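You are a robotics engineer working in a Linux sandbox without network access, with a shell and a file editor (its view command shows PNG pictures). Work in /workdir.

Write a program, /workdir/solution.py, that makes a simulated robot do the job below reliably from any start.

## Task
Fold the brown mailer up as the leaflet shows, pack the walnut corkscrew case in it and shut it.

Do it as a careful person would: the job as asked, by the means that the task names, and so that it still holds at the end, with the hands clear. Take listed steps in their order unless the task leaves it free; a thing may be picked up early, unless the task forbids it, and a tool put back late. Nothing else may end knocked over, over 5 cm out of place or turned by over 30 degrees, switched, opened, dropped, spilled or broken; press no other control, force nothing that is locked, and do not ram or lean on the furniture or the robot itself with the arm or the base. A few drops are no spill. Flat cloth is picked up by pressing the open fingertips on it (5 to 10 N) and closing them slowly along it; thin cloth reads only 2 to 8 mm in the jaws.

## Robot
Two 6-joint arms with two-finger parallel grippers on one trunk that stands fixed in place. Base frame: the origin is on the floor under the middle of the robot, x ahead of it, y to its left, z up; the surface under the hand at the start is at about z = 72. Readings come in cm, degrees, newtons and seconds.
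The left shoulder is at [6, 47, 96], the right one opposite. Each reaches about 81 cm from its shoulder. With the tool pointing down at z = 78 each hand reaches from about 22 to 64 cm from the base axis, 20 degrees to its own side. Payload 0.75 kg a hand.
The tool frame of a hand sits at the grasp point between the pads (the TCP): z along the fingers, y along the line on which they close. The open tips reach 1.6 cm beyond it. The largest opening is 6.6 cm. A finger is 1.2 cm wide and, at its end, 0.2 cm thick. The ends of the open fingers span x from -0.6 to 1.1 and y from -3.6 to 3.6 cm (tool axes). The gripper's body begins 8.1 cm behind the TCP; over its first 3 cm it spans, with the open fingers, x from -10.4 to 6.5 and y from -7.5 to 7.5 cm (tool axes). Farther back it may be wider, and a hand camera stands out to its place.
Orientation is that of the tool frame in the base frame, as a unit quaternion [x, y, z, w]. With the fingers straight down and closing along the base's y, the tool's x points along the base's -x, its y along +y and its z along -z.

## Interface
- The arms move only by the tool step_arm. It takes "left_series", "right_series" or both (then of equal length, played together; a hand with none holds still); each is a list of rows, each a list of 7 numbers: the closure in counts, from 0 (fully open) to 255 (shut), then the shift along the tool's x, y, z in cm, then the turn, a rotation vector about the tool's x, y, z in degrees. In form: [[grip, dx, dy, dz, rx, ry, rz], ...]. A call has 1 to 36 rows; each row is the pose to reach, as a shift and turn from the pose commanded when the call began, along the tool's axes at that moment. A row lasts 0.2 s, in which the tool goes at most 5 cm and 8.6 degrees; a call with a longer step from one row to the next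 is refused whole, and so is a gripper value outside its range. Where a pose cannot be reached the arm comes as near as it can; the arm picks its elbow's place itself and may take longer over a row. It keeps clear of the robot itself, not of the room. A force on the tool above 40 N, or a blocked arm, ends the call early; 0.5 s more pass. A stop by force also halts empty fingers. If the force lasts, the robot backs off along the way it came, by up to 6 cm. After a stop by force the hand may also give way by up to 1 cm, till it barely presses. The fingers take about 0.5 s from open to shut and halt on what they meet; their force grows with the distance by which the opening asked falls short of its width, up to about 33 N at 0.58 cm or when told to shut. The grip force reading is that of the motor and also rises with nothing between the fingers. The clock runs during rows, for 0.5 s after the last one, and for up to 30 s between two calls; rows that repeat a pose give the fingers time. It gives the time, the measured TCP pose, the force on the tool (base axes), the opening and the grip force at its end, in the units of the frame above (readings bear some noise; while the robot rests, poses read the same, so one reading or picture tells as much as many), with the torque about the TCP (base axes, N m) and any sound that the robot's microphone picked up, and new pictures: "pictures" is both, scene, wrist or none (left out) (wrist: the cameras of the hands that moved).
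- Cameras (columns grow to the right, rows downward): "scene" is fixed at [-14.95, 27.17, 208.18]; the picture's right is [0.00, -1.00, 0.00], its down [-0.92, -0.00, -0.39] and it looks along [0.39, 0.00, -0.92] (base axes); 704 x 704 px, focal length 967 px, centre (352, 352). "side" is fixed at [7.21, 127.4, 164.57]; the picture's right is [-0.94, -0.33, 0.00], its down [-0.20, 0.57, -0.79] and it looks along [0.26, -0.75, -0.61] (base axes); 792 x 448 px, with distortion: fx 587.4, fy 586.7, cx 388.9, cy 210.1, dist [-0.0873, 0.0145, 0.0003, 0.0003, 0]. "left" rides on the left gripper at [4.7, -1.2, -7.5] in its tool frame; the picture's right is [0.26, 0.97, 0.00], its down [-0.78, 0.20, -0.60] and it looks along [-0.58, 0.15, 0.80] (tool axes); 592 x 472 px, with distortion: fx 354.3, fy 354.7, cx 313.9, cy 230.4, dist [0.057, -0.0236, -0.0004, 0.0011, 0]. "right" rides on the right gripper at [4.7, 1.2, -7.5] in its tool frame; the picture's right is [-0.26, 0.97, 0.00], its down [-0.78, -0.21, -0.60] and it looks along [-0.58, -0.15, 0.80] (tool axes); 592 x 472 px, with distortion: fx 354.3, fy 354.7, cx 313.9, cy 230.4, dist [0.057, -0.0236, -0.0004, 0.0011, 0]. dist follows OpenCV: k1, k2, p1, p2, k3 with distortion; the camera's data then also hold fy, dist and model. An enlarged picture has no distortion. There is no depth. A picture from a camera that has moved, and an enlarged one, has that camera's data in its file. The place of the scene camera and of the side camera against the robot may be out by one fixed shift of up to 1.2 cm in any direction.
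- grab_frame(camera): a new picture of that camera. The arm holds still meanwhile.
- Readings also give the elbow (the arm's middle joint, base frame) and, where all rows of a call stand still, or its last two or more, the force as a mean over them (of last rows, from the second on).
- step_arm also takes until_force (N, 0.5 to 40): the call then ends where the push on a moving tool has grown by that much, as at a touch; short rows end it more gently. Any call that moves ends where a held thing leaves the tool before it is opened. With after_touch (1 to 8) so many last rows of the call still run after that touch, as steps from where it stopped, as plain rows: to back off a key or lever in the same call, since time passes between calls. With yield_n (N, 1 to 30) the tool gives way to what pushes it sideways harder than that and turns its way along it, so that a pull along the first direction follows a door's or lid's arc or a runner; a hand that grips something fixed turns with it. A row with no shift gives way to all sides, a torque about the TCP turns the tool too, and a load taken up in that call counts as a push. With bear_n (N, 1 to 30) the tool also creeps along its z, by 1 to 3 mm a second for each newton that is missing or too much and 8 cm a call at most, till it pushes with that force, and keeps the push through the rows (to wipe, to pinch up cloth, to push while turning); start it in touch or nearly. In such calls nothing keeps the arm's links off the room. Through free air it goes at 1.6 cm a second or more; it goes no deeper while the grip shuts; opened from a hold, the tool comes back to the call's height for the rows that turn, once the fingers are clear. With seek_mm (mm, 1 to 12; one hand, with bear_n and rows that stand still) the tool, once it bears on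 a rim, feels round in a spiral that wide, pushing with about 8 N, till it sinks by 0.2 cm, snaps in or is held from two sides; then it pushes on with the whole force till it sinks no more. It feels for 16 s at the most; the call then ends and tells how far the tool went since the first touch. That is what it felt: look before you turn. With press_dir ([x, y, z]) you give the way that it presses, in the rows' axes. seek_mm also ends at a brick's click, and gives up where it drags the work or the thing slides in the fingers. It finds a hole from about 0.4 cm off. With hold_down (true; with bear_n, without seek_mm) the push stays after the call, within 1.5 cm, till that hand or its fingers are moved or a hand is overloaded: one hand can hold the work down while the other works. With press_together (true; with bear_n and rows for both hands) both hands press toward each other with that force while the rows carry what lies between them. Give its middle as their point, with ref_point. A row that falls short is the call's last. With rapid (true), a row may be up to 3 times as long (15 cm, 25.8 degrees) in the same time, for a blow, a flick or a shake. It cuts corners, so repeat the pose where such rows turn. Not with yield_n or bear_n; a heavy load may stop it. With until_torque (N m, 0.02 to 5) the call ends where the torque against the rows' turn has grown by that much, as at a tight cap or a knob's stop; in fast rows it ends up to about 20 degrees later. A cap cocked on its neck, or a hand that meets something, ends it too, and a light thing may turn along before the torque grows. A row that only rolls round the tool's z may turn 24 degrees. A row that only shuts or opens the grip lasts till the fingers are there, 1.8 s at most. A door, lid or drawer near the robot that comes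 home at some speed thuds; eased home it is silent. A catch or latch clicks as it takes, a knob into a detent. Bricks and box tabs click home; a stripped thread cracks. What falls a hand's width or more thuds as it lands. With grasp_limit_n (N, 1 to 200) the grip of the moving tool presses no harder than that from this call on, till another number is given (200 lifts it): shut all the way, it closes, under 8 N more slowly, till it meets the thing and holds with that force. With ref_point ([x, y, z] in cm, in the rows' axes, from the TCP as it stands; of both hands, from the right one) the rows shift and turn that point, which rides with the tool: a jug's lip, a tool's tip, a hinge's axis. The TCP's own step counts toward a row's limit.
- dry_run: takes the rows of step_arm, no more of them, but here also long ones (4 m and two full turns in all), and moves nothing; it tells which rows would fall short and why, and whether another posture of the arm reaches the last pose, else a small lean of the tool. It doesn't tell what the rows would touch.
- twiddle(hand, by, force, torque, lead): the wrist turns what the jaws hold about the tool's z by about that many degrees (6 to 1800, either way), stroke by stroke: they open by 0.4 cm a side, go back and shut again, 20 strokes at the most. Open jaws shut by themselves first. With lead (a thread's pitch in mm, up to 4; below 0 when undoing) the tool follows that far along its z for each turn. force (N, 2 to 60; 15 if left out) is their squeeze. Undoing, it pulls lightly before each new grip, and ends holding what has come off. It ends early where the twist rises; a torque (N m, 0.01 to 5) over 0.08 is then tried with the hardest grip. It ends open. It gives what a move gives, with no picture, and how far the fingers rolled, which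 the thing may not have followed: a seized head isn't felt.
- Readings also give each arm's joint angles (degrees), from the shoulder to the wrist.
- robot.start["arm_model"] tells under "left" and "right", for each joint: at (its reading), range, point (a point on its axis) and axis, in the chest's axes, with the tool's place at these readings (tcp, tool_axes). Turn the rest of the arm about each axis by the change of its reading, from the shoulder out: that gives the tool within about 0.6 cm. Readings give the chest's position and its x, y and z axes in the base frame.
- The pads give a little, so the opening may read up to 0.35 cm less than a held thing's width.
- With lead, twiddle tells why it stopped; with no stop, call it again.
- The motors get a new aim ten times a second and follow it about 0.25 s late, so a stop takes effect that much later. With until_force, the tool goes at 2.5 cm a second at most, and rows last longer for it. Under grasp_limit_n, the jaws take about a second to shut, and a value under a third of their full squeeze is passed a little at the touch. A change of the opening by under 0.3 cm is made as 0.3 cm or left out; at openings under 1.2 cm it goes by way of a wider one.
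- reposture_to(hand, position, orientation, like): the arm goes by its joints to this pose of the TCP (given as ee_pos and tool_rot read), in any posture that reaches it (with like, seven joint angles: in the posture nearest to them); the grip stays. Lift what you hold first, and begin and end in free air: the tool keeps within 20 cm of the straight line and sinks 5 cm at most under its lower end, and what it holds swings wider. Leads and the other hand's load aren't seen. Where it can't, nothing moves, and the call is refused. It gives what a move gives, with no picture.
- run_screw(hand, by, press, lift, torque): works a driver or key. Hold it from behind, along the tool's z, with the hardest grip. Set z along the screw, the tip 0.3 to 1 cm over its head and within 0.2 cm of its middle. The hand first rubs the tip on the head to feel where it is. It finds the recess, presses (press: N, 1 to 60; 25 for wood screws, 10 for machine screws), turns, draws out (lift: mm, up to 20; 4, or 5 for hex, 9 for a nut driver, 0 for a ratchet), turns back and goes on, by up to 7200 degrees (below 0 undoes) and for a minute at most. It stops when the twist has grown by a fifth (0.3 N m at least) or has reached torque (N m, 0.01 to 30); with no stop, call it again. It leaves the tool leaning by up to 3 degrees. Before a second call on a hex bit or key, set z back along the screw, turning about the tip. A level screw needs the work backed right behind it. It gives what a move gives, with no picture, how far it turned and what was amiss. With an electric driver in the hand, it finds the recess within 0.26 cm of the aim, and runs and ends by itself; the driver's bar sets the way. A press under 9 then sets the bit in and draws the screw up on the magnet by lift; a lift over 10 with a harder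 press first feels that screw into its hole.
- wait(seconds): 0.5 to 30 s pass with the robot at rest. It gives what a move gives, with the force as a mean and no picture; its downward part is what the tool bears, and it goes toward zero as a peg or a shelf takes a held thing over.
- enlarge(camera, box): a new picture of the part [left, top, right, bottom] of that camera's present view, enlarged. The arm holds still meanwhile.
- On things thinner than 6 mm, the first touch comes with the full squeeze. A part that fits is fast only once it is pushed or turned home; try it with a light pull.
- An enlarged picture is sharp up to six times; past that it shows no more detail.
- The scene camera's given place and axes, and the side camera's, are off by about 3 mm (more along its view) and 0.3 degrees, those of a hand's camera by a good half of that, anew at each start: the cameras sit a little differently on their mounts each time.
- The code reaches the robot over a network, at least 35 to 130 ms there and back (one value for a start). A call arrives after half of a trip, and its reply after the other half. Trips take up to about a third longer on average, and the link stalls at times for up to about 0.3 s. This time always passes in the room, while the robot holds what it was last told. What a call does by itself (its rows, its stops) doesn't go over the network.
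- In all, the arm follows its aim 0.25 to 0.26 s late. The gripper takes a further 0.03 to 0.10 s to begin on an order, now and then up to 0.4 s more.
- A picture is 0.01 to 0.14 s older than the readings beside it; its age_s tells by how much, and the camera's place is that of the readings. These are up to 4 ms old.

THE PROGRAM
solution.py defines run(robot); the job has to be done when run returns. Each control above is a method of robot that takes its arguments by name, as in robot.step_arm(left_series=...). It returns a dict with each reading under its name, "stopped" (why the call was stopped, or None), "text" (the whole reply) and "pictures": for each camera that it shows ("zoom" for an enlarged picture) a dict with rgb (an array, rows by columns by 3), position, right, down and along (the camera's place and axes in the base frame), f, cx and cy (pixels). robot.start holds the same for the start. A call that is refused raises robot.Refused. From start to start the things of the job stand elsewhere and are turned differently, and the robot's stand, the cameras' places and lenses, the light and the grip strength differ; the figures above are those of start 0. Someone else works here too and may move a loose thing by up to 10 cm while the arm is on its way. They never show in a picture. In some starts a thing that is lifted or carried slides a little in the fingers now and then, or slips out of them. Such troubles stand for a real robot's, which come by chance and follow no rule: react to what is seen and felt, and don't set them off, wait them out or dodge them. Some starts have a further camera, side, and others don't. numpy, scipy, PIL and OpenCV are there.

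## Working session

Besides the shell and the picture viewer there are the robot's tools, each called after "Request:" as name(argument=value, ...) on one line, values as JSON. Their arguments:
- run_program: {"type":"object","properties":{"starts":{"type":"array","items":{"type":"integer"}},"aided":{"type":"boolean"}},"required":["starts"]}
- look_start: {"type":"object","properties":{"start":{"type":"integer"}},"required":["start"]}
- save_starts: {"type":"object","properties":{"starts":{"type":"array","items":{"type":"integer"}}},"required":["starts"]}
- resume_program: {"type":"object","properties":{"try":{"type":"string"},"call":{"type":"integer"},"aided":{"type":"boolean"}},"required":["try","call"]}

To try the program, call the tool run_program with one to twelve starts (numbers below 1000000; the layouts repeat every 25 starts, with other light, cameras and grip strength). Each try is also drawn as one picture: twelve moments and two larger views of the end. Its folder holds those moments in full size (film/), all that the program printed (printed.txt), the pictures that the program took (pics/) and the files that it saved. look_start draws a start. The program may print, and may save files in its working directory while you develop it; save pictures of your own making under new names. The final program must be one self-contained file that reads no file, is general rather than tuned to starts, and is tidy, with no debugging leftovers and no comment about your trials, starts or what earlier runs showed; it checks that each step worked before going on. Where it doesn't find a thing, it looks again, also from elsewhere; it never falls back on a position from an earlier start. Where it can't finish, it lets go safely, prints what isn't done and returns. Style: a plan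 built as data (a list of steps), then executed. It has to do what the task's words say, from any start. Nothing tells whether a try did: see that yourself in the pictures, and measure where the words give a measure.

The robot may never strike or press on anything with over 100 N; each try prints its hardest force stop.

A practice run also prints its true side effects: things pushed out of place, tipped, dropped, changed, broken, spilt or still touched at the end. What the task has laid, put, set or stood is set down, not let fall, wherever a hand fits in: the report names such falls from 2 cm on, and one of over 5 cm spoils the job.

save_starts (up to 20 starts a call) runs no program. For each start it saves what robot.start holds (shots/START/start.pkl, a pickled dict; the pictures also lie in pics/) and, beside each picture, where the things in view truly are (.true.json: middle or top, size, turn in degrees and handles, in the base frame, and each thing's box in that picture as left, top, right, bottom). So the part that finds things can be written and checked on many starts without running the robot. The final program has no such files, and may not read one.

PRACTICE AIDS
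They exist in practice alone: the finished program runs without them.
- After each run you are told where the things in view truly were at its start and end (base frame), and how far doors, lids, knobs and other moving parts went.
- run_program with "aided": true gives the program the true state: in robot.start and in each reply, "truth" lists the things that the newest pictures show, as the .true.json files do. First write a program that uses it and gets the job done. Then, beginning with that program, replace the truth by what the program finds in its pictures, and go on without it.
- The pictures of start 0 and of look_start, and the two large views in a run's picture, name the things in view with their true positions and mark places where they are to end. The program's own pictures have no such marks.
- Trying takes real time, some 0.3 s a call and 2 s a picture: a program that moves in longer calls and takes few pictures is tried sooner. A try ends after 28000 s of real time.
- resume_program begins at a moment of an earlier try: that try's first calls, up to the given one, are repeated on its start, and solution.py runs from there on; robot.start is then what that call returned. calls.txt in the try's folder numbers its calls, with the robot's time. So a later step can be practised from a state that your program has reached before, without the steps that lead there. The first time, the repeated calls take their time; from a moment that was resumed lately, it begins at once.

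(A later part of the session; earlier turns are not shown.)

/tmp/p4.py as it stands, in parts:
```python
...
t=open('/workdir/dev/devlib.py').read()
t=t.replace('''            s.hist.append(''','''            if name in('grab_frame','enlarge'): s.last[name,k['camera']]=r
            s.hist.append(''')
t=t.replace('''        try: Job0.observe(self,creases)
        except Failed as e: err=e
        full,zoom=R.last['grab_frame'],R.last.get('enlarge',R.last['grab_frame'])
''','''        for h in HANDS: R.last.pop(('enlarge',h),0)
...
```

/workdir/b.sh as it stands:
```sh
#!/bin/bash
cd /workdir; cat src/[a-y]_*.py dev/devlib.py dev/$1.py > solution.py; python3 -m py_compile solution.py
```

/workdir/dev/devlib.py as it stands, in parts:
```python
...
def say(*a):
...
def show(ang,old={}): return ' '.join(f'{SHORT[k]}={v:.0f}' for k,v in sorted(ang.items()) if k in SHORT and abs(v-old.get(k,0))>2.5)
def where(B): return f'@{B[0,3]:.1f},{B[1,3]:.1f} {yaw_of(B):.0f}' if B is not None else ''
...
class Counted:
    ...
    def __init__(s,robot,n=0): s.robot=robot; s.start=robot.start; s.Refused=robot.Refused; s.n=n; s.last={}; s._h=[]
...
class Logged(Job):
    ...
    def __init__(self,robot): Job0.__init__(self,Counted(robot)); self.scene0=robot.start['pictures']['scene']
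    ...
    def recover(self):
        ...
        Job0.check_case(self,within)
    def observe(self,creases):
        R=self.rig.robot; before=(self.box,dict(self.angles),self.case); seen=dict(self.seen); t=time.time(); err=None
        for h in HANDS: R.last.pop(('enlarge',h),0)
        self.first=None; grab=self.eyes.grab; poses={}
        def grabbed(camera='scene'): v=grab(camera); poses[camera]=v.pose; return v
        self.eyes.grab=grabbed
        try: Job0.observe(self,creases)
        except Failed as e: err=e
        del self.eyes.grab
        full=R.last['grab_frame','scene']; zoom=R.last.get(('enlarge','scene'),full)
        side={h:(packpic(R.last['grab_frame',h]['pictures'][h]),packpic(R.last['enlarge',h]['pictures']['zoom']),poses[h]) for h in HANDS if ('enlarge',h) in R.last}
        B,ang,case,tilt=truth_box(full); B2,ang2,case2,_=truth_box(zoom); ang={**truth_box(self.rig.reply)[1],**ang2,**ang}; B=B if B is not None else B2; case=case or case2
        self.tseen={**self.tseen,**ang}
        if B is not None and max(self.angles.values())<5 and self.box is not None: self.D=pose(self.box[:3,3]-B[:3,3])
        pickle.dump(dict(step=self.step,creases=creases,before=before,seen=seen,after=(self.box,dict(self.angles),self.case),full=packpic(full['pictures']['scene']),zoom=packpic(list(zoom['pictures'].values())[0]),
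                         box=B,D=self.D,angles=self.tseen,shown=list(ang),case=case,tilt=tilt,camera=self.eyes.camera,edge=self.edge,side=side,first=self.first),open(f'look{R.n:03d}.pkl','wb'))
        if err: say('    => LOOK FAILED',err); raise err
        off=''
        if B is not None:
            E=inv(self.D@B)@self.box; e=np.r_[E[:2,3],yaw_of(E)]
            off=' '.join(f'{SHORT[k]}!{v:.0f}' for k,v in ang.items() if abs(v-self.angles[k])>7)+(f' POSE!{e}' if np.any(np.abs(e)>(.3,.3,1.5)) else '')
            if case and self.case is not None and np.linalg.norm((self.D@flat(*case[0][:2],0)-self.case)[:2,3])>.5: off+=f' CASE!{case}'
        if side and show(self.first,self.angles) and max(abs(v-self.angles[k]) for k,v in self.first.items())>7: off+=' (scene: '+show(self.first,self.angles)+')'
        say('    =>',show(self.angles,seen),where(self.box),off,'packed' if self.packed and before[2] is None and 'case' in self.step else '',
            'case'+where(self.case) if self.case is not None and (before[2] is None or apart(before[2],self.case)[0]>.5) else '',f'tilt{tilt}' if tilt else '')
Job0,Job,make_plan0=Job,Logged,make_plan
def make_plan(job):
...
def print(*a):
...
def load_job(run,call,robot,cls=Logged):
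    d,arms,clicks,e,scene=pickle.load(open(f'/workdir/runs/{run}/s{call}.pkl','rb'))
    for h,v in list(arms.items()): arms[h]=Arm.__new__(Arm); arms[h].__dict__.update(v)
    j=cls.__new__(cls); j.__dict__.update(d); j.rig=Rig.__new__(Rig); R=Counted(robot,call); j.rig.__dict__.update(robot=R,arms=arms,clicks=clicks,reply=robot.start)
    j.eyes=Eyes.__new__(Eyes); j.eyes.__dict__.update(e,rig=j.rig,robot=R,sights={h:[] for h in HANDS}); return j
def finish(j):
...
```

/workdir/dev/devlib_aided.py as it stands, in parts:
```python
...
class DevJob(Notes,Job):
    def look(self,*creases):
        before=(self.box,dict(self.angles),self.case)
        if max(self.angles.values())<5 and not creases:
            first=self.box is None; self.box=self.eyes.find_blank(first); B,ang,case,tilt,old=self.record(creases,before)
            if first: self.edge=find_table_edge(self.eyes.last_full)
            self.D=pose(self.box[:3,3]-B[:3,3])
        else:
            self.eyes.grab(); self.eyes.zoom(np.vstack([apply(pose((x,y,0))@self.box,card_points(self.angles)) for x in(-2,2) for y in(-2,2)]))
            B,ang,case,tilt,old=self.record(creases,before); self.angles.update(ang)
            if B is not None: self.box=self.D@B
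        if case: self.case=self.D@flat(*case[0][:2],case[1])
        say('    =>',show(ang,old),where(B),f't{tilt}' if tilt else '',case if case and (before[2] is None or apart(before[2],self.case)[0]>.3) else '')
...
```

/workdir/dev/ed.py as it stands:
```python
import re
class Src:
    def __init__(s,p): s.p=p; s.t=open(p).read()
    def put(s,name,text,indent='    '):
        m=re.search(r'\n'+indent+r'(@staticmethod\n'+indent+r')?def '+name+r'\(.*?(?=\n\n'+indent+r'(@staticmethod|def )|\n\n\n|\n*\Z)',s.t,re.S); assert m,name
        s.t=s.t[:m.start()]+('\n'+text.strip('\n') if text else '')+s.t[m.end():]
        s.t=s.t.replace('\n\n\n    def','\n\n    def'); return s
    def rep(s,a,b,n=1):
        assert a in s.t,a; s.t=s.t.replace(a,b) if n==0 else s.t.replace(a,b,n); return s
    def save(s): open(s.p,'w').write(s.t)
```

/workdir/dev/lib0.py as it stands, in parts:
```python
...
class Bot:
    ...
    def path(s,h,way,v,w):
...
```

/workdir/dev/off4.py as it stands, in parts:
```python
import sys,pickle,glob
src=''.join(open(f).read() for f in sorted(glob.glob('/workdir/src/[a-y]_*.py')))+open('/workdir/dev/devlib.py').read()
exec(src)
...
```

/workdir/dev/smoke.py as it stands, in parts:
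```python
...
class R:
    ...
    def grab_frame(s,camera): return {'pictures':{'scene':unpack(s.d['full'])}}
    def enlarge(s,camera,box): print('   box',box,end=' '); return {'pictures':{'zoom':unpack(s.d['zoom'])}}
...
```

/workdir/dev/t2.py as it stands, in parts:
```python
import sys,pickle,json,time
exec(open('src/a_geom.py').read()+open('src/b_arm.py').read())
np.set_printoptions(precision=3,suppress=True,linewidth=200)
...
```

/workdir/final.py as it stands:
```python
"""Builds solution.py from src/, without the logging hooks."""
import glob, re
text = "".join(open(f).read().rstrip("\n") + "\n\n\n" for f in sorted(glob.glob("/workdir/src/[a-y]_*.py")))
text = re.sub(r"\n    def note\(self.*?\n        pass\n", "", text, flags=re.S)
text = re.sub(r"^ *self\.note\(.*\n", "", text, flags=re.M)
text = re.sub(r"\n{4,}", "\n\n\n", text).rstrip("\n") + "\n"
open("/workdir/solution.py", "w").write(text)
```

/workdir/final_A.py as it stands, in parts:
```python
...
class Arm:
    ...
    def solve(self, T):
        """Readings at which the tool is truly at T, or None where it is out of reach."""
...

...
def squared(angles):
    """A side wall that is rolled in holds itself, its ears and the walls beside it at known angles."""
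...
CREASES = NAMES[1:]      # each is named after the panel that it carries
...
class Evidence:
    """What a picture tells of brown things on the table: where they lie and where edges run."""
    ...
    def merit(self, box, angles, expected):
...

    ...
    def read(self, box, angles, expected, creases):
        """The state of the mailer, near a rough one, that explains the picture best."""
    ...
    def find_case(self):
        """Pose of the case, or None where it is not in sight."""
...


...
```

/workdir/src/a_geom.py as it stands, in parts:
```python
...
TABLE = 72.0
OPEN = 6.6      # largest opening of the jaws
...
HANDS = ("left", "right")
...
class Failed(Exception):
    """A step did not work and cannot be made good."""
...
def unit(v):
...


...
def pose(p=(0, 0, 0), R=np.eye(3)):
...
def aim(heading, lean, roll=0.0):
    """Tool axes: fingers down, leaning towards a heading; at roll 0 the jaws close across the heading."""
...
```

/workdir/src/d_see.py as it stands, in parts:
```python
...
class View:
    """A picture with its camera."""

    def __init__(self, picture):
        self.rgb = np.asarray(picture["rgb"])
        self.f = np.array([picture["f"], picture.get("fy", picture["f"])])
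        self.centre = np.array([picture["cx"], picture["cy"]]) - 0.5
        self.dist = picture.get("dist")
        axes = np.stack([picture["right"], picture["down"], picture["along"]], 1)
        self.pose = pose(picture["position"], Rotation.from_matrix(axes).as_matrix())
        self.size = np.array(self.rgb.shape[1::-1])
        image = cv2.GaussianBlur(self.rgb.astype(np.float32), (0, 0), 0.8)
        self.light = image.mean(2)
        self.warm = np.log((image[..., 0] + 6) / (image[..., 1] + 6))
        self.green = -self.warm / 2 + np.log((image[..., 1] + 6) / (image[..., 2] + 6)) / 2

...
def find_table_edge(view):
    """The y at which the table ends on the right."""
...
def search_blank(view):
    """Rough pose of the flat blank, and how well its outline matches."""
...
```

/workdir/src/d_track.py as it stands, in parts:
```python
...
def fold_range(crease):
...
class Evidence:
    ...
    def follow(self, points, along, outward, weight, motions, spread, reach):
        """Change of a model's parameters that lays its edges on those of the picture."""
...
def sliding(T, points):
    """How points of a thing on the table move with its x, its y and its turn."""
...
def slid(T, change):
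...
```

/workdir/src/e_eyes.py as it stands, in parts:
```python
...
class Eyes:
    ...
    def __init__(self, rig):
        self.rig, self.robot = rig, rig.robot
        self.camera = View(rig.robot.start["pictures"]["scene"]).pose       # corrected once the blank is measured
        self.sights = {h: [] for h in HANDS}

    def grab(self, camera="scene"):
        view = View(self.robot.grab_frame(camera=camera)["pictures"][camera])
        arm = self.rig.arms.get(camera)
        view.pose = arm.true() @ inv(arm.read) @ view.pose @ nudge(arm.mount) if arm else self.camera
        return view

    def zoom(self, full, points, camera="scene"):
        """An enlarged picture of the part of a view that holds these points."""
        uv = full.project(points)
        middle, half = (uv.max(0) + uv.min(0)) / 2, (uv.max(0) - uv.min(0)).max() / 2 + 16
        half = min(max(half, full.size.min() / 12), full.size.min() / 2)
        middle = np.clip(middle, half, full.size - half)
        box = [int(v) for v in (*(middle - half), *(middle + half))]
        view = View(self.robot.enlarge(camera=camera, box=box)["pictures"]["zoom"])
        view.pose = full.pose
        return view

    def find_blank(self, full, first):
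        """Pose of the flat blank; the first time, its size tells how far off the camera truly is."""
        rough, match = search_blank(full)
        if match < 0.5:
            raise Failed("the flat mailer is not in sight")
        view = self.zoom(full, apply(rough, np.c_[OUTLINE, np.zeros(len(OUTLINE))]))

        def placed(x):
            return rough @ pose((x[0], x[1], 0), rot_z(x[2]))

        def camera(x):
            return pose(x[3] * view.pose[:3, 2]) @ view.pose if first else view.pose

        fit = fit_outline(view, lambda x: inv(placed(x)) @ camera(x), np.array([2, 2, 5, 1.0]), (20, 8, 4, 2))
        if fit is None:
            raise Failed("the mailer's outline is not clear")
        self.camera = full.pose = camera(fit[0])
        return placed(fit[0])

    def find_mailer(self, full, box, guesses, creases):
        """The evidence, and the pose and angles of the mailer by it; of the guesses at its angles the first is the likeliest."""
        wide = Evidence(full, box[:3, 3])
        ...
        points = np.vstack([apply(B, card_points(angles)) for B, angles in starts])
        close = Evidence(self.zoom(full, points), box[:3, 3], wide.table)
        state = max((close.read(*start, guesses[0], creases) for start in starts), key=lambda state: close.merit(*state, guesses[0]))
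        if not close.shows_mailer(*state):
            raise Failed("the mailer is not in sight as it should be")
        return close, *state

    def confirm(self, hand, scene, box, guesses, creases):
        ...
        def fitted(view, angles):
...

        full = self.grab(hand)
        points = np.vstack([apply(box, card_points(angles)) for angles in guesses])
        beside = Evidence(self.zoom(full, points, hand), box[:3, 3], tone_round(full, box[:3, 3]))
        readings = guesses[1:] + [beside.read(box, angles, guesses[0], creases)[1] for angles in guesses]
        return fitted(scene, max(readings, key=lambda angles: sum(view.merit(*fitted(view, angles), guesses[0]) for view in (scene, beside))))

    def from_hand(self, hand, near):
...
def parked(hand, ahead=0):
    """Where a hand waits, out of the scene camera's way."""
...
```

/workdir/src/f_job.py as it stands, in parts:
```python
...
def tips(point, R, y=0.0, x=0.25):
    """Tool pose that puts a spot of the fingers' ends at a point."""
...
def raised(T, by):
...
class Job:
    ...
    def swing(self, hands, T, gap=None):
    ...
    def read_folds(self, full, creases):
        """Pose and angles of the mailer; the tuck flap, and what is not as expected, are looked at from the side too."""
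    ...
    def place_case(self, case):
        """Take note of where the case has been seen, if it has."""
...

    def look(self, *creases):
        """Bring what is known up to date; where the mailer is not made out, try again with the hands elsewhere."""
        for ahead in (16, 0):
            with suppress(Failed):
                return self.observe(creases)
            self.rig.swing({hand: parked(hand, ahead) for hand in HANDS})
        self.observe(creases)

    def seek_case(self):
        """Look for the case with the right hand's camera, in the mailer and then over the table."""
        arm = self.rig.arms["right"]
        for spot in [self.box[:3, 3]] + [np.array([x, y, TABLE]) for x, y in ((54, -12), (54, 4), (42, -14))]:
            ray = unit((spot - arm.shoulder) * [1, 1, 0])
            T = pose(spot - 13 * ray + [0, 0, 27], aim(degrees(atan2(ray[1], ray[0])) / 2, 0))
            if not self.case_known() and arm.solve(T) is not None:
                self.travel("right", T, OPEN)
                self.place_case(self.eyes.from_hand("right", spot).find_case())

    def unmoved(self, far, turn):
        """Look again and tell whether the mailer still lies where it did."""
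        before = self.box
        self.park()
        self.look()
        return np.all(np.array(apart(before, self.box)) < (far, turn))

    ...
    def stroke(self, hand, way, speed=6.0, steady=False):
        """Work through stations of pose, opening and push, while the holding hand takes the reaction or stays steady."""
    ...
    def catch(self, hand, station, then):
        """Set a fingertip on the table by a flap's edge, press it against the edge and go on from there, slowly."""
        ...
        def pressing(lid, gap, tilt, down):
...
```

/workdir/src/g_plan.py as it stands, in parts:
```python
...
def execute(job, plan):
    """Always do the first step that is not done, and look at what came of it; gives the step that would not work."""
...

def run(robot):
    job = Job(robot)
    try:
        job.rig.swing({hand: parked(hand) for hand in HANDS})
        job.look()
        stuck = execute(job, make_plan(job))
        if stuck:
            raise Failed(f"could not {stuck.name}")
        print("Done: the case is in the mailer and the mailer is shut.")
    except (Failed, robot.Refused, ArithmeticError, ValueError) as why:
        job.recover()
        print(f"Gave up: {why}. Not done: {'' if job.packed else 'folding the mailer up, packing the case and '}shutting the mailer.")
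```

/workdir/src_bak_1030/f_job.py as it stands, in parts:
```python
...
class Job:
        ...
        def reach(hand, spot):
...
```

View /workdir/ends_094.png

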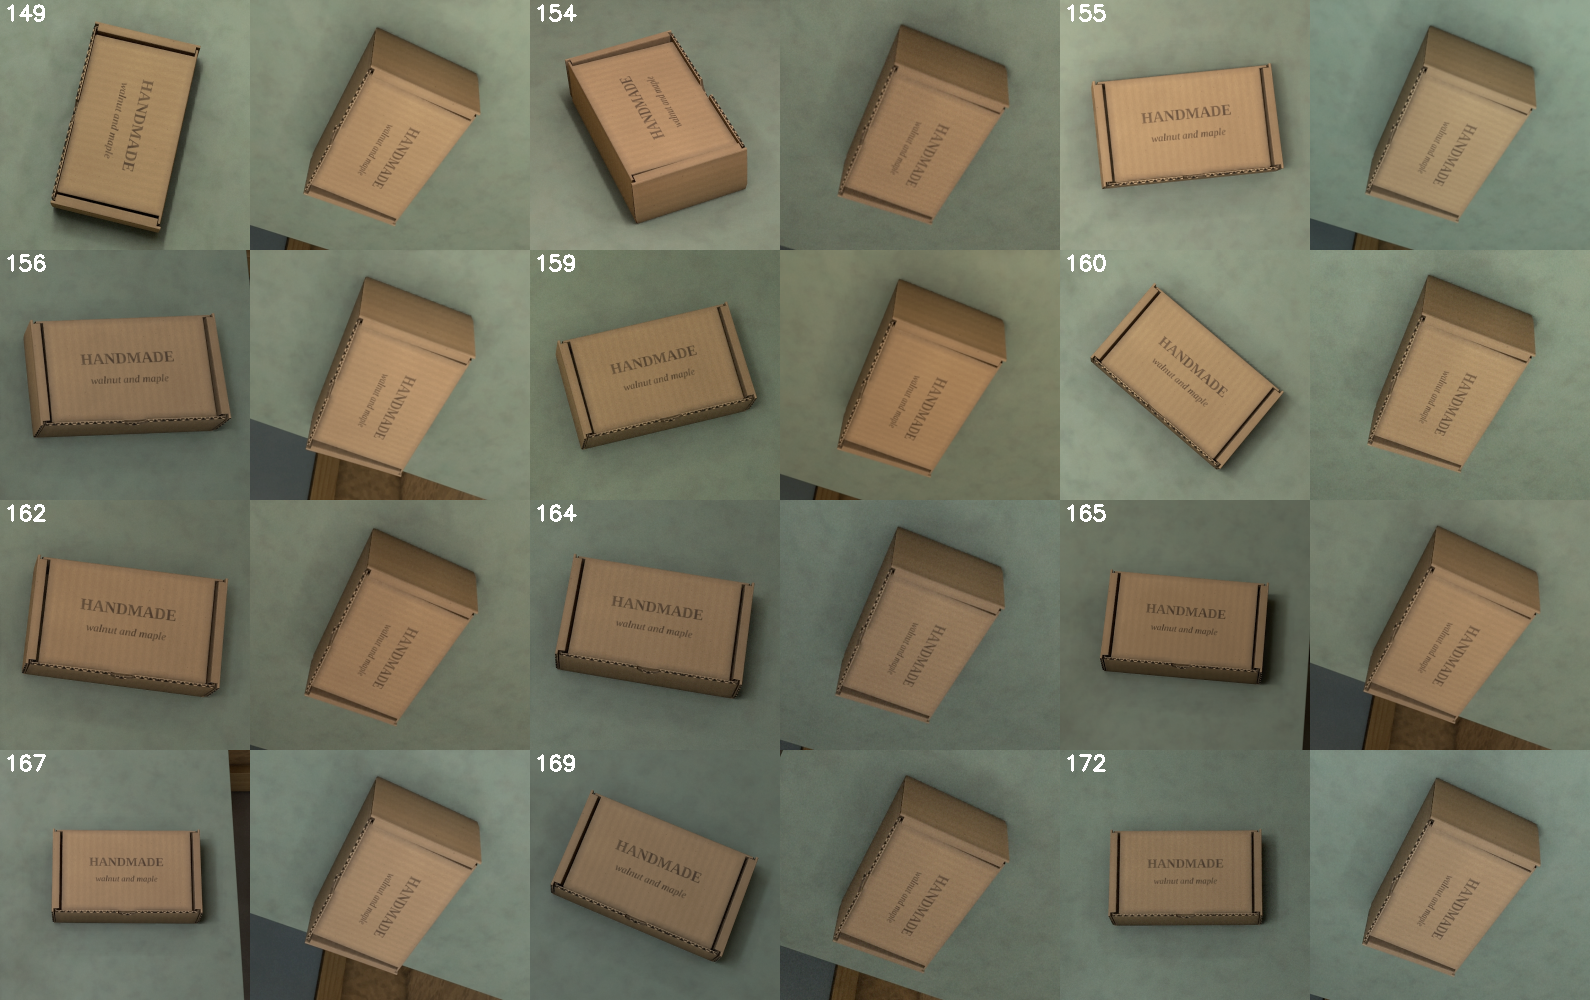

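```bash
cd /workdir && python3 - <<'E'
import sys; sys.path.insert(0,'dev')
from ed import Src
s=Src('src/a_geom.py')
s.t='''"""Folds a flat mailer up, packs the corkscrew case in it and shuts it.

A model of the mailer, as panels joined by creases, is fitted to the pictures after every step. The plan at the end of
this file lists the steps, each with a test of whether it is done. Lengths are in cm, angles in degrees, forces in N.
"""

'''+s.t
s.save()

s=Src('src/e_eyes.py')
s.rep('''.pose       # corrected once the blank is measured
''','''.pose
        self.ranged = False     # whether that pose has been corrected by the blank's size
''')
s.rep('''        view = View(self.robot.grab_frame(camera=camera)["pictures"][camera])
        arm = self.rig.arms.get(camera)
''','''        view = View(self.robot.grab_frame(camera=camera)["pictures"][camera], camera)
        arm = self.rig.arms.get(camera)
''')
s.rep('def zoom(self, full, points, camera="scene"):','def zoom(self, full, points):')
s.rep('self.robot.enlarge(camera=camera, box=box)','self.robot.enlarge(camera=full.camera, box=box)')
s.rep('self.zoom(full, points, hand)','self.zoom(full, points)')
s.rep('''    def find_blank(self, full, first):
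        """Pose of the flat blank; the first time, its size tells how far off the camera truly is."""
        rough, match = search_blank(full)
''','''    def find_blank(self, full):
        """Pose of the flat blank; the first time, its size tells how far off the scene camera truly is."""
        first = full.camera == "scene" and not self.ranged
        rough, match = search_blank(full)
''')
s.rep('''        self.camera = full.pose = camera(fit[0])
''','''        if first:
            self.camera = full.pose = camera(fit[0])
            self.ranged = True
''')
s.rep('''        state = max((close.read(*start, guesses[0], creases) for start in starts), key=lambda state: close.merit(*state, guesses[0]))
''','''        states = [close.read(*start, guesses[0], creases) for start in starts]
        state = max(states, key=lambda state: close.merit(*state, guesses[0]))
''')
s.rep('''        return fitted(scene, max(readings, key=lambda angles: sum(view.merit(*fitted(view, angles), guesses[0]) for view in (scene, beside))))
''','''        merits = [sum(view.merit(*fitted(view, angles), guesses[0]) for view in (scene, beside)) for angles in readings]
        return fitted(scene, readings[np.argmax(merits)])
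''')
s.t=s.t.rstrip('\n')+'''


def overlook(arm, spot):
    """Pose from which a hand's camera sees a spot on the table from above."""
    ray = unit((spot - arm.shoulder) * [1, 1, 0])
    return pose(spot - 13 * ray + [0, 0, 27], aim(degrees(atan2(ray[1], ray[0])) / 2, 0))


'''
s.save()

s=Src('src/d_see.py')
s.rep('''    def __init__(self, picture):
        self.rgb = np.asarray(picture["rgb"])
''','''    def __init__(self, picture, camera=None):
        self.rgb, self.camera = np.asarray(picture["rgb"]), camera
''').save()

s=Src('src/f_job.py')
s.put('observe','''
    def observe(self, creases, camera="scene"):
        """Find the mailer and the case in a camera's pictures."""
        full = self.eyes.grab(camera)
        if max(self.angles.values()) < 5 and not creases:
            self.box = self.eyes.find_blank(full)
        else:
            if self.angles["back"] > 20:
                creases += ("lid",) if any(map(self.locked, HANDS)) else ("back", "lid")
            self.box, self.angles = self.read_folds(full, [name for name in CREASES if name in creases])
        self.seen = dict(self.angles)
        if not self.packed:
            self.place_case(Evidence(full, self.box[:3, 3]).find_case())
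''')
s.put('look','''
    def look(self, *creases):
        """Bring what is known up to date; where the mailer is not made out, move the hands aside, then look from them."""
        with suppress(Failed):
            return self.observe(creases)
        spot = np.array([38, 0, TABLE]) if self.box is None else self.box[:3, 3]
        waiting = {hand: parked(hand) for hand in HANDS}
        outlooks = [("scene", {hand: parked(hand, 16) for hand in HANDS}), ("scene", waiting),
                    *((hand, {hand: overlook(arm, spot)}) for hand, arm in self.rig.arms.items())]
        for camera, poses in outlooks:
            try:
                with suppress(Failed):
                    self.rig.swing(poses, OPEN)
                    return self.observe(creases, camera)
            finally:
                self.rig.swing(waiting)
        raise Failed("the mailer cannot be made out from anywhere")

    def take_stock(self):
        """Take the hands out of the camera's way and find the mailer, the case and the table's edge."""
        self.rig.swing({hand: parked(hand) for hand in HANDS})
        self.look()
        self.edge = find_table_edge(self.eyes.grab())
''')
s.rep('''            ray = unit((spot - arm.shoulder) * [1, 1, 0])
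            T = pose(spot - 13 * ray + [0, 0, 27], aim(degrees(atan2(ray[1], ray[0])) / 2, 0))
''','''            T = overlook(arm, spot)
''')
s.save()

s=Src('src/g_plan.py')
s.t=s.t[:s.t.index('def run(robot):')]+'''def run(robot):
    job = Job(robot)
    try:
        job.take_stock()
        stuck = execute(job, make_plan(job))
        if stuck:
            raise Failed(f"could not {stuck.name}")
        print("Done: the case is in the mailer and the mailer is shut.")
    except (Failed, robot.Refused, ArithmeticError, LookupError, ValueError, cv2.error) as why:
        job.recover()
        parts = {"folding the mailer up": all(map(job.locked, HANDS)), "packing the case": job.packed, "shutting the mailer": False}
        print(f"Gave up: {why}. Not done: {', '.join(part for part, done in parts.items() if not done)}.")
'''
s.save()

s=Src('dev/devlib.py')
s.rep("def observe(self,creases):","def observe(self,creases,camera='scene'):\n        if camera!='scene': return Job0.observe(self,creases,camera)")
s.rep("j.eyes.__dict__.update(e,rig=j.rig,","j.eyes.__dict__.update(e,ranged=True,rig=j.rig,")
s.save()
E
python3 final.py; awk 'length>130{print FILENAME":"FNR": "$0}' src/*.py; grep -n "find_blank\|\.zoom(" dev/fake2.py dev/vall.py | head; grep -n "self.box" src/f_job.py | sed -n 1,12p
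```

```text
src/d_track.py:115:             change = np.linalg.solve((slope.T * trust) @ slope + np.diag(spread ** -2.0), slope.T @ (trust * (pull @ offsets) / total))
src/d_track.py:183:             change = self.follow(points, *lines, np.hstack([sliding(box, points), folding]), np.r_[1, 1, [3] * (1 + len(free))], reach)
src/d_track.py:185:             angles = squared({**angles, **{name: np.clip(angles[name] + by, *fold_range(name)) for name, by in zip(creases, change[3:])}})
src/d_track.py:233:             match = cv2.matchTemplate(red, 2 * band - ends - ring, cv2.TM_CCORR) + cv2.matchTemplate(brown, ends - ring, cv2.TM_CCORR)
src/f_job.py:218:             pushes = press * (1 - 0.45 * outward) * (0.5 * steps - [0, 0, 1])      # going outward, the joints' friction adds to it
src/f_job.py:233:                 strain = max(reach.max() - 50, 0) + 0.5 * max(38 - reach.min(), 0) + 3 * max(np.abs(points[:, 0] - 38).max() - 8, 0)
src/f_job.py:314:             push = np.interp(a, [25, 45, 62, 90, 130, 150], [9, 7, 6.3, 6, 4.5, 3]) * np.array([np.interp(a, [15, 45], [0.1, -0.35]), 1, 0])
src/f_job.py:354:         self.catch(hand, (T, gap, push), [(raised(T, z), gap, push - [0, 0, down]) for z, down in ((0, 1.5), (0, 0), (0.1, 0), (0.25, 0))])
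src/f_job.py:425:             return tips(point, aim(180, 36), -gap / 2 - np.interp(b, [0, 40, 110], [0.6, 0.2, 0]), np.interp(b, [20, 60], [0.25, -0.2])), gap, push
src/f_job.py:762:         self.stroke("right", [pressing(79, 3.6, 30, 4), pressing(81, 5, 12, 5), pressing(86, 5.5, 0, 8), pressing(91, 5.5, -3, 12)], 3)
src/g_plan.py:32:         fold("raise the front wall", partial(job.raise_front, "left"), "front", 76, "left front ear", "right front ear", tries=10)])
src/g_plan.py:83:         parts = {"folding the mailer up": all(map(job.locked, HANDS)), "packing the case": job.packed, "shutting the mailer": False}
60:        self.box = self.case = None     # poses of the mailer and of the case, while that is outside it
74:        return self.box @ mirrored(hand, T)
77:        return mirrored(hand, inv(self.box) @ self.rig.arms[hand].true())
83:        ways = {h: [self.rig.arms[h].loaded(self.world(h, T), self.box[:3, :3] @ (F * [SIDE[h], 1, 1]))
90:        things = [apply(self.box, card_points(self.angles)), apply(rest.true(), hand_points(rest.gap))]
124:            self.box = self.eyes.find_blank(full)
128:            self.box, self.angles = self.read_folds(full, [name for name in CREASES if name in creases])
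131:            self.place_case(Evidence(full, self.box[:3, 3]).find_case())
136:        scene, box, angles = self.eyes.find_mailer(full, self.box, [self.angles, self.seen][:1 + changed], creases)
151:            self.packed = self.locked("left") and np.all(np.abs((inv(self.box) @ case)[:2, 3]) < (4, 3.8))
158:        spot = np.array([38, 0, TABLE]) if self.box is None else self.box[:3, 3]
180:        for spot in [self.box[:3, 3]] + [np.array([x, y, TABLE]) for x, y in ((54, -12), (54, 4), (42, -14))]:
```

```bash
cd /workdir && python3 - <<'E'
import sys; sys.path.insert(0,'dev')
from ed import Src
s=Src('src/d_track.py')
s.rep('''            change = np.linalg.solve((slope.T * trust) @ slope + np.diag(spread ** -2.0), slope.T @ (trust * (pull @ offsets) / total))
''','''            normal = (slope.T * trust) @ slope + np.diag(spread ** -2.0)
            change = np.linalg.solve(normal, slope.T @ (trust * (pull @ offsets) / total))
''')
s.rep('''            change = self.follow(points, *lines, np.hstack([sliding(box, points), folding]), np.r_[1, 1, [3] * (1 + len(free))], reach)
            box = slid(box, change)
            angles = squared({**angles, **{name: np.clip(angles[name] + by, *fold_range(name)) for name, by in zip(creases, change[3:])}})
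''','''            motions = np.hstack([sliding(box, points), folding])
            change = self.follow(points, *lines, motions, np.r_[1, 1, [3] * (1 + len(free))], reach)
            fitted = {name: np.clip(angles[name] + by, *fold_range(name)) for name, by in zip(creases, change[3:])}
            box, angles = slid(box, change), squared({**angles, **fitted})
''')
s.rep('''            match = cv2.matchTemplate(red, 2 * band - ends - ring, cv2.TM_CCORR) + cv2.matchTemplate(brown, ends - ring, cv2.TM_CCORR)
''','''            match = cv2.matchTemplate(red, 2 * band - ends - ring, cv2.TM_CCORR)
            match += cv2.matchTemplate(brown, ends - ring, cv2.TM_CCORR)
''')
s.save()
s=Src('src/f_job.py')
s.rep('''            pushes = press * (1 - 0.45 * outward) * (0.5 * steps - [0, 0, 1])      # going outward, the joints' friction adds to it
''','''            pushes = press * (1 - 0.45 * outward) * (0.5 * steps - [0, 0, 1])   # going outward, friction adds to it
''')
s.rep('''                strain = max(reach.max() - 50, 0) + 0.5 * max(38 - reach.min(), 0) + 3 * max(np.abs(points[:, 0] - 38).max() - 8, 0)
''','''                astray = max(np.abs(points[:, 0] - 38).max() - 8, 0)
                strain = max(reach.max() - 50, 0) + 0.5 * max(38 - reach.min(), 0) + 3 * astray
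''')
s.rep('''            push = np.interp(a, [25, 45, 62, 90, 130, 150], [9, 7, 6.3, 6, 4.5, 3]) * np.array([np.interp(a, [15, 45], [0.1, -0.35]), 1, 0])
''','''            along = np.array([np.interp(a, [15, 45], [0.1, -0.35]), 1, 0])
            push = np.interp(a, [25, 45, 62, 90, 130, 150], [9, 7, 6.3, 6, 4.5, 3]) * along
''')
s.rep('''        self.catch(hand, (T, gap, push), [(raised(T, z), gap, push - [0, 0, down]) for z, down in ((0, 1.5), (0, 0), (0.1, 0), (0.25, 0))])
''','''        rising = [(raised(T, z), gap, push - [0, 0, down]) for z, down in ((0, 1.5), (0, 0), (0.1, 0), (0.25, 0))]
        self.catch(hand, (T, gap, push), rising)
''')
s.rep('''            return tips(point, aim(180, 36), -gap / 2 - np.interp(b, [0, 40, 110], [0.6, 0.2, 0]), np.interp(b, [20, 60], [0.25, -0.2])), gap, push
''','''            x, y = np.interp(b, [20, 60], [0.25, -0.2]), -gap / 2 - np.interp(b, [0, 40, 110], [0.6, 0.2, 0])
            return tips(point, aim(180, 36), y, x), gap, push
''')
s.rep('''        self.stroke("right", [pressing(79, 3.6, 30, 4), pressing(81, 5, 12, 5), pressing(86, 5.5, 0, 8), pressing(91, 5.5, -3, 12)], 3)
''','''        self.stroke("right", [pressing(*w) for w in ((79, 3.6, 30, 4), (81, 5, 12, 5), (86, 5.5, 0, 8), (91, 5.5, -3, 12))], 3)
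''')
s.save()
s=Src('src/g_plan.py')
s.rep('''"front", 76, "left front ear", "right front ear", tries=10)])''','''"front", 76, "left front ear", "right front ear",
             tries=10)])''')
s.rep('''        parts = {"folding the mailer up": all(map(job.locked, HANDS)), "packing the case": job.packed, "shutting the mailer": False}
''','''        parts = {"folding the mailer up": all(map(job.locked, HANDS)), "packing the case": job.packed, "shutting it": False}
''')
s.rep('"shutting it": False','"shutting the lid": False')
s.save()
E
awk 'length>130{print FILENAME":"FNR": "$0}' src/*.py
cat > dev/e47.py <<'E'
def run(robot):
    """the scene camera is made to fail, so that each hand's camera has to find the mailer"""
    t=robot.start['time']
    if t<1: j=Job(robot); j.rig.swing({hand: parked(hand) for hand in HANDS}); cr=()
    else:
        c=min((int(f[1:-4]) for f in os.listdir('/workdir/runs/090_start133') if re.match(r's\d+\.pkl',f)),key=lambda c:abs(c-CALL))
        j=load_job('090_start133',c,robot); cr=('front',)
    for blind in (('scene',),('scene','left'),('scene','left','right')):
        def observe(creases,camera='scene'):
            if camera in blind: raise Failed('blind')
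            try: Job0.observe(j,creases,camera)
            except Failed as e: say(camera,'failed',e); raise
            say(camera,where(j.box),show(j.angles),'case',where(j.case))
        j.observe=observe; keep=j.box
        try: j.look(*cr)
        except Failed as e: say('gave',e)
        j.box=keep
    j.recover(); del j.observe; j.look(*cr); say('scene',where(j.box),show(j.angles),'case',where(j.case))
CALL=0
E
./b.sh e47; grep '^#' runs/090_start133/log.txt | cut -c1-90 | sed -n '6,16p'
```

```text
# feel the table with the right hand  t=88 call=70 wall=148
# raise the front wall  t=104 call=80 wall=171
# set the mailer square for the back wall  t=162 call=98 wall=261
# lift the lid  t=182 call=109 wall=286
# raise the back wall  t=232 call=128 wall=355
# set the mailer square for the first ear  t=278 call=144 wall=418
# fold in the left back ear  t=299 call=155 wall=443
# set the mailer square for the ears and side walls  t=350 call=170 wall=520
# fold in the left front ear  t=370 call=181 wall=545
# fold in the right back ear  t=412 call=196 wall=604
# fold in the right front ear  t=461 call=211 wall=669
```

Request:
run_program(starts=[10], aided=true)

```text
start 10: the program ran to its end; ended at 44 s after 34 calls; force stops 0; side effects: none; picture: runs/095_start10/film.png
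truly, at the start (base frame, cm): brown mailer middle [28.2, -6.7, 72.1], turned -71.0 degrees; walnut corkscrew case middle [61.0, -13.0, 73.4], turned -160.0 degrees; brown mailer inside top [28.6, -6.5, 72.3], turned -71.0 degrees; brown mailer right inner wall middle [33.5, -22.4, 72.1], turned to 0.0 degrees (shut 90.0, open 0.0); brown mailer right wall top middle [32.6, -19.9, 72.1], turned to 0.0 degrees (shut 90.0, open 0.0); brown mailer right outer wall middle [31.8, -17.3, 72.1], turned to -0.0 degrees (shut 90.0, open 0.0); brown mailer left back ear middle [31.8, 5.8, 72.1], turned to 0.0 degrees (shut 90.0, open 0.0); brown mailer left lid wing middle [39.5, 7.1, 72.1], turned to 0.0 degrees (shut 90.0, open 0.0); brown mailer right back ear middle [38.6, -14.4, 72.1], turned to 0.0 degrees (shut 90.0, open 0.0); brown mailer right front ear middle [24.6, -19.2, 72.1], turned to -0.0 degrees (shut 90.0, open 0.0); brown mailer left outer wall middle [24.6, 4.0, 72.1], turned to -0.0 degrees (shut 90.0, open 0.0); brown mailer left wall top middle [23.7, 6.6, 72.1], turned to -0.0 degrees (shut 90.0, open 0.0); brown mailer left inner wall middle [22.9, 9.1, 72.1], turned to 0.0 degrees (shut 90.0, open 0.0); brown mailer back wall middle [35.3, -4.2, 72.1], turned to -0.0 degrees (shut 90.0, open 0.0); brown mailer lid middle [42.3, -1.9, 72.1], turned to -0.0 degrees (shut 90.0, open 0.0); brown mailer right lid wing middle [45.5, -10.8, 72.1], turned to 0.0 degrees (shut 90.0, open 0.0)
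truly, at the end (base frame, cm): brown mailer middle [28.2, -6.7, 72.1], turned -71.0 degrees; walnut corkscrew case middle [61.0, -13.0, 73.4], turned -160.0 degrees; brown mailer inside top [28.6, -6.5, 72.3], turned -71.0 degrees; grooved oak batten middle [38.0, 49.0, 81.1], turned -90.0 degrees; grooved oak batten middle [45.0, 49.0, 81.1], turned -90.0 degrees; brown mailer right inner wall middle [33.5, -22.4, 72.1], turned to 0.0 degrees (shut 90.0, open 0.0); brown mailer right wall top middle [32.6, -19.9, 72.1], turned to 0.0 degrees (shut 90.0, open 0.0); brown mailer right front ear middle [24.6, -19.2, 72.1], turned to -0.0 degrees (shut 90.0, open 0.0); oval beech biscuit middle [28.7, 51.6, 73.7], turned -90.0 degrees; brown mailer right outer wall middle [31.8, -17.3, 72.1], turned to -0.0 degrees (shut 90.0, open 0.0); oval beech biscuit middle [33.1, 51.6, 73.7], turned -90.0 degrees; oval beech biscuit middle [24.3, 51.6, 73.7], turned -90.0 degrees; oval beech biscuit middle [19.9, 51.6, 73.7], turned -90.0 degrees; brown mailer right back ear middle [38.6, -14.4, 72.1], turned to 0.0 degrees (shut 90.0, open 0.0); mailer leaflet middle [60.4, 40.4, 85.3], turned -90.0 degrees; brown mailer left inner wall middle [22.9, 9.1, 72.1], turned to 0.0 degrees (shut 90.0, open 0.0)
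truly, parts that move: brown mailer right inner wall turns from 90 (shut) to 0 (open) degrees: 0 at the start, 0 to 0 on the way, 0 at the end; brown mailer right wall top turns from 90 (shut) to 0 (open) degrees: 0 at the start, 0 to 0 on the way, 0 at the end; brown mailer right outer wall turns from 90 (shut) to 0 (open) degrees: -0 at the start, -0 to -0 on the way, -0 at the end; brown mailer left back ear turns from 90 (shut) to 0 (open) degrees: 0 at the start, 0 to 0 on the way, 0 at the end; brown mailer left lid wing turns from 90 (shut) to 0 (open) degrees: 0 at the start, 0 to 0 on the way, 0 at the end; brown mailer right back ear turns from 90 (shut) to 0 (open) degrees: 0 at the start, 0 to 0 on the way, 0 at the end; brown mailer right front ear turns from 90 (shut) to 0 (open) degrees: -0 at the start, -0 to -0 on the way, -0 at the end; brown mailer left outer wall turns from 90 (shut) to 0 (open) degrees: -0 at the start, -0 to -0 on the way, -0 at the end
```

```bash
cd /workdir && cut -c1-200 runs/095_start10/log.txt
```

```text
left failed the flat mailer is not in sight
right @29.6,-8.5 -68  case @64.0,-13.1 22
right @29.8,-8.4 -69  case @64.1,-13.1 22
gave the mailer cannot be made out from anywhere
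   FAIL NoneType: None
    =>  @28.6,-7.0 -71   case@61.5,-13.3 21 
scene @28.6,-7.0 -71  case @61.5,-13.3 21
```

```bash
cd /workdir && ls && ls src && wc -l src/*.py && cat f.sh b.sh && cat dev/e47.py
```

```text
__pycache__
b.sh
dev
ends_094.png
f.sh
final.py
final_A.py
g.sh
l.sh
pics
runs
shots
solution.py
src
src_bak_090
src_bak_1030
src_bak_1230
src_bak_1320
src_bak_A
start0
state
v
a_geom.py
b_arm.py
c_model.py
c_room.py
d_see.py
d_track.py
e_eyes.py
f_job.py
g_plan.py
   101 src/a_geom.py
   242 src/b_arm.py
    66 src/c_model.py
    86 src/c_room.py
   160 src/d_see.py
   274 src/d_track.py
   159 src/e_eyes.py
   820 src/f_job.py
    85 src/g_plan.py
  1993 total
#!/bin/bash
cd /workdir; ./b.sh none; a=("$@"); n=$(( (${#a[@]}+1)/2 )); python3 dev/fake2.py ${a[@]:0:$n} > /tmp/f1.txt 2>&1 & python3 dev/fake2.py ${a[@]:$n} > /tmp/f2.txt 2>&1; wait
cat /tmp/f1.txt /tmp/f2.txt | grep -v "^ *\^\|^ *~\|left \[\]\|Traceback" | cut -c1-150 | tr '\n' '|' | sed 's/|start/\nstart/g; s/  */ /g'; echo
#!/bin/bash
cd /workdir; cat src/[a-y]_*.py dev/devlib.py dev/$1.py > solution.py; python3 -m py_compile solution.py
def run(robot):
    """the scene camera is made to fail, so that each hand's camera has to find the mailer"""
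    t=robot.start['time']
    if t<1: j=Job(robot); j.rig.swing({hand: parked(hand) for hand in HANDS}); cr=()
    else:
        c=min((int(f[1:-4]) for f in os.listdir('/workdir/runs/090_start133') if re.match(r's\d+\.pkl',f)),key=lambda c:abs(c-CALL))
        j=load_job('090_start133',c,robot); cr=('front',)
    for blind in (('scene',),('scene','left'),('scene','left','right')):
        def observe(creases,camera='scene'):
            if camera in blind: raise Failed('blind')
            try: Job0.observe(j,creases,camera)
            except Failed as e: say(camera,'failed',e); raise
            say(camera,where(j.box),show(j.angles),'case',where(j.case))
        j.observe=observe; keep=j.box
        try: j.look(*cr)
        except Failed as e: say('gave',e)
        j.box=keep
    j.recover(); del j.observe; j.look(*cr); say('scene',where(j.box),show(j.angles),'case',where(j.case))
CALL=0
```

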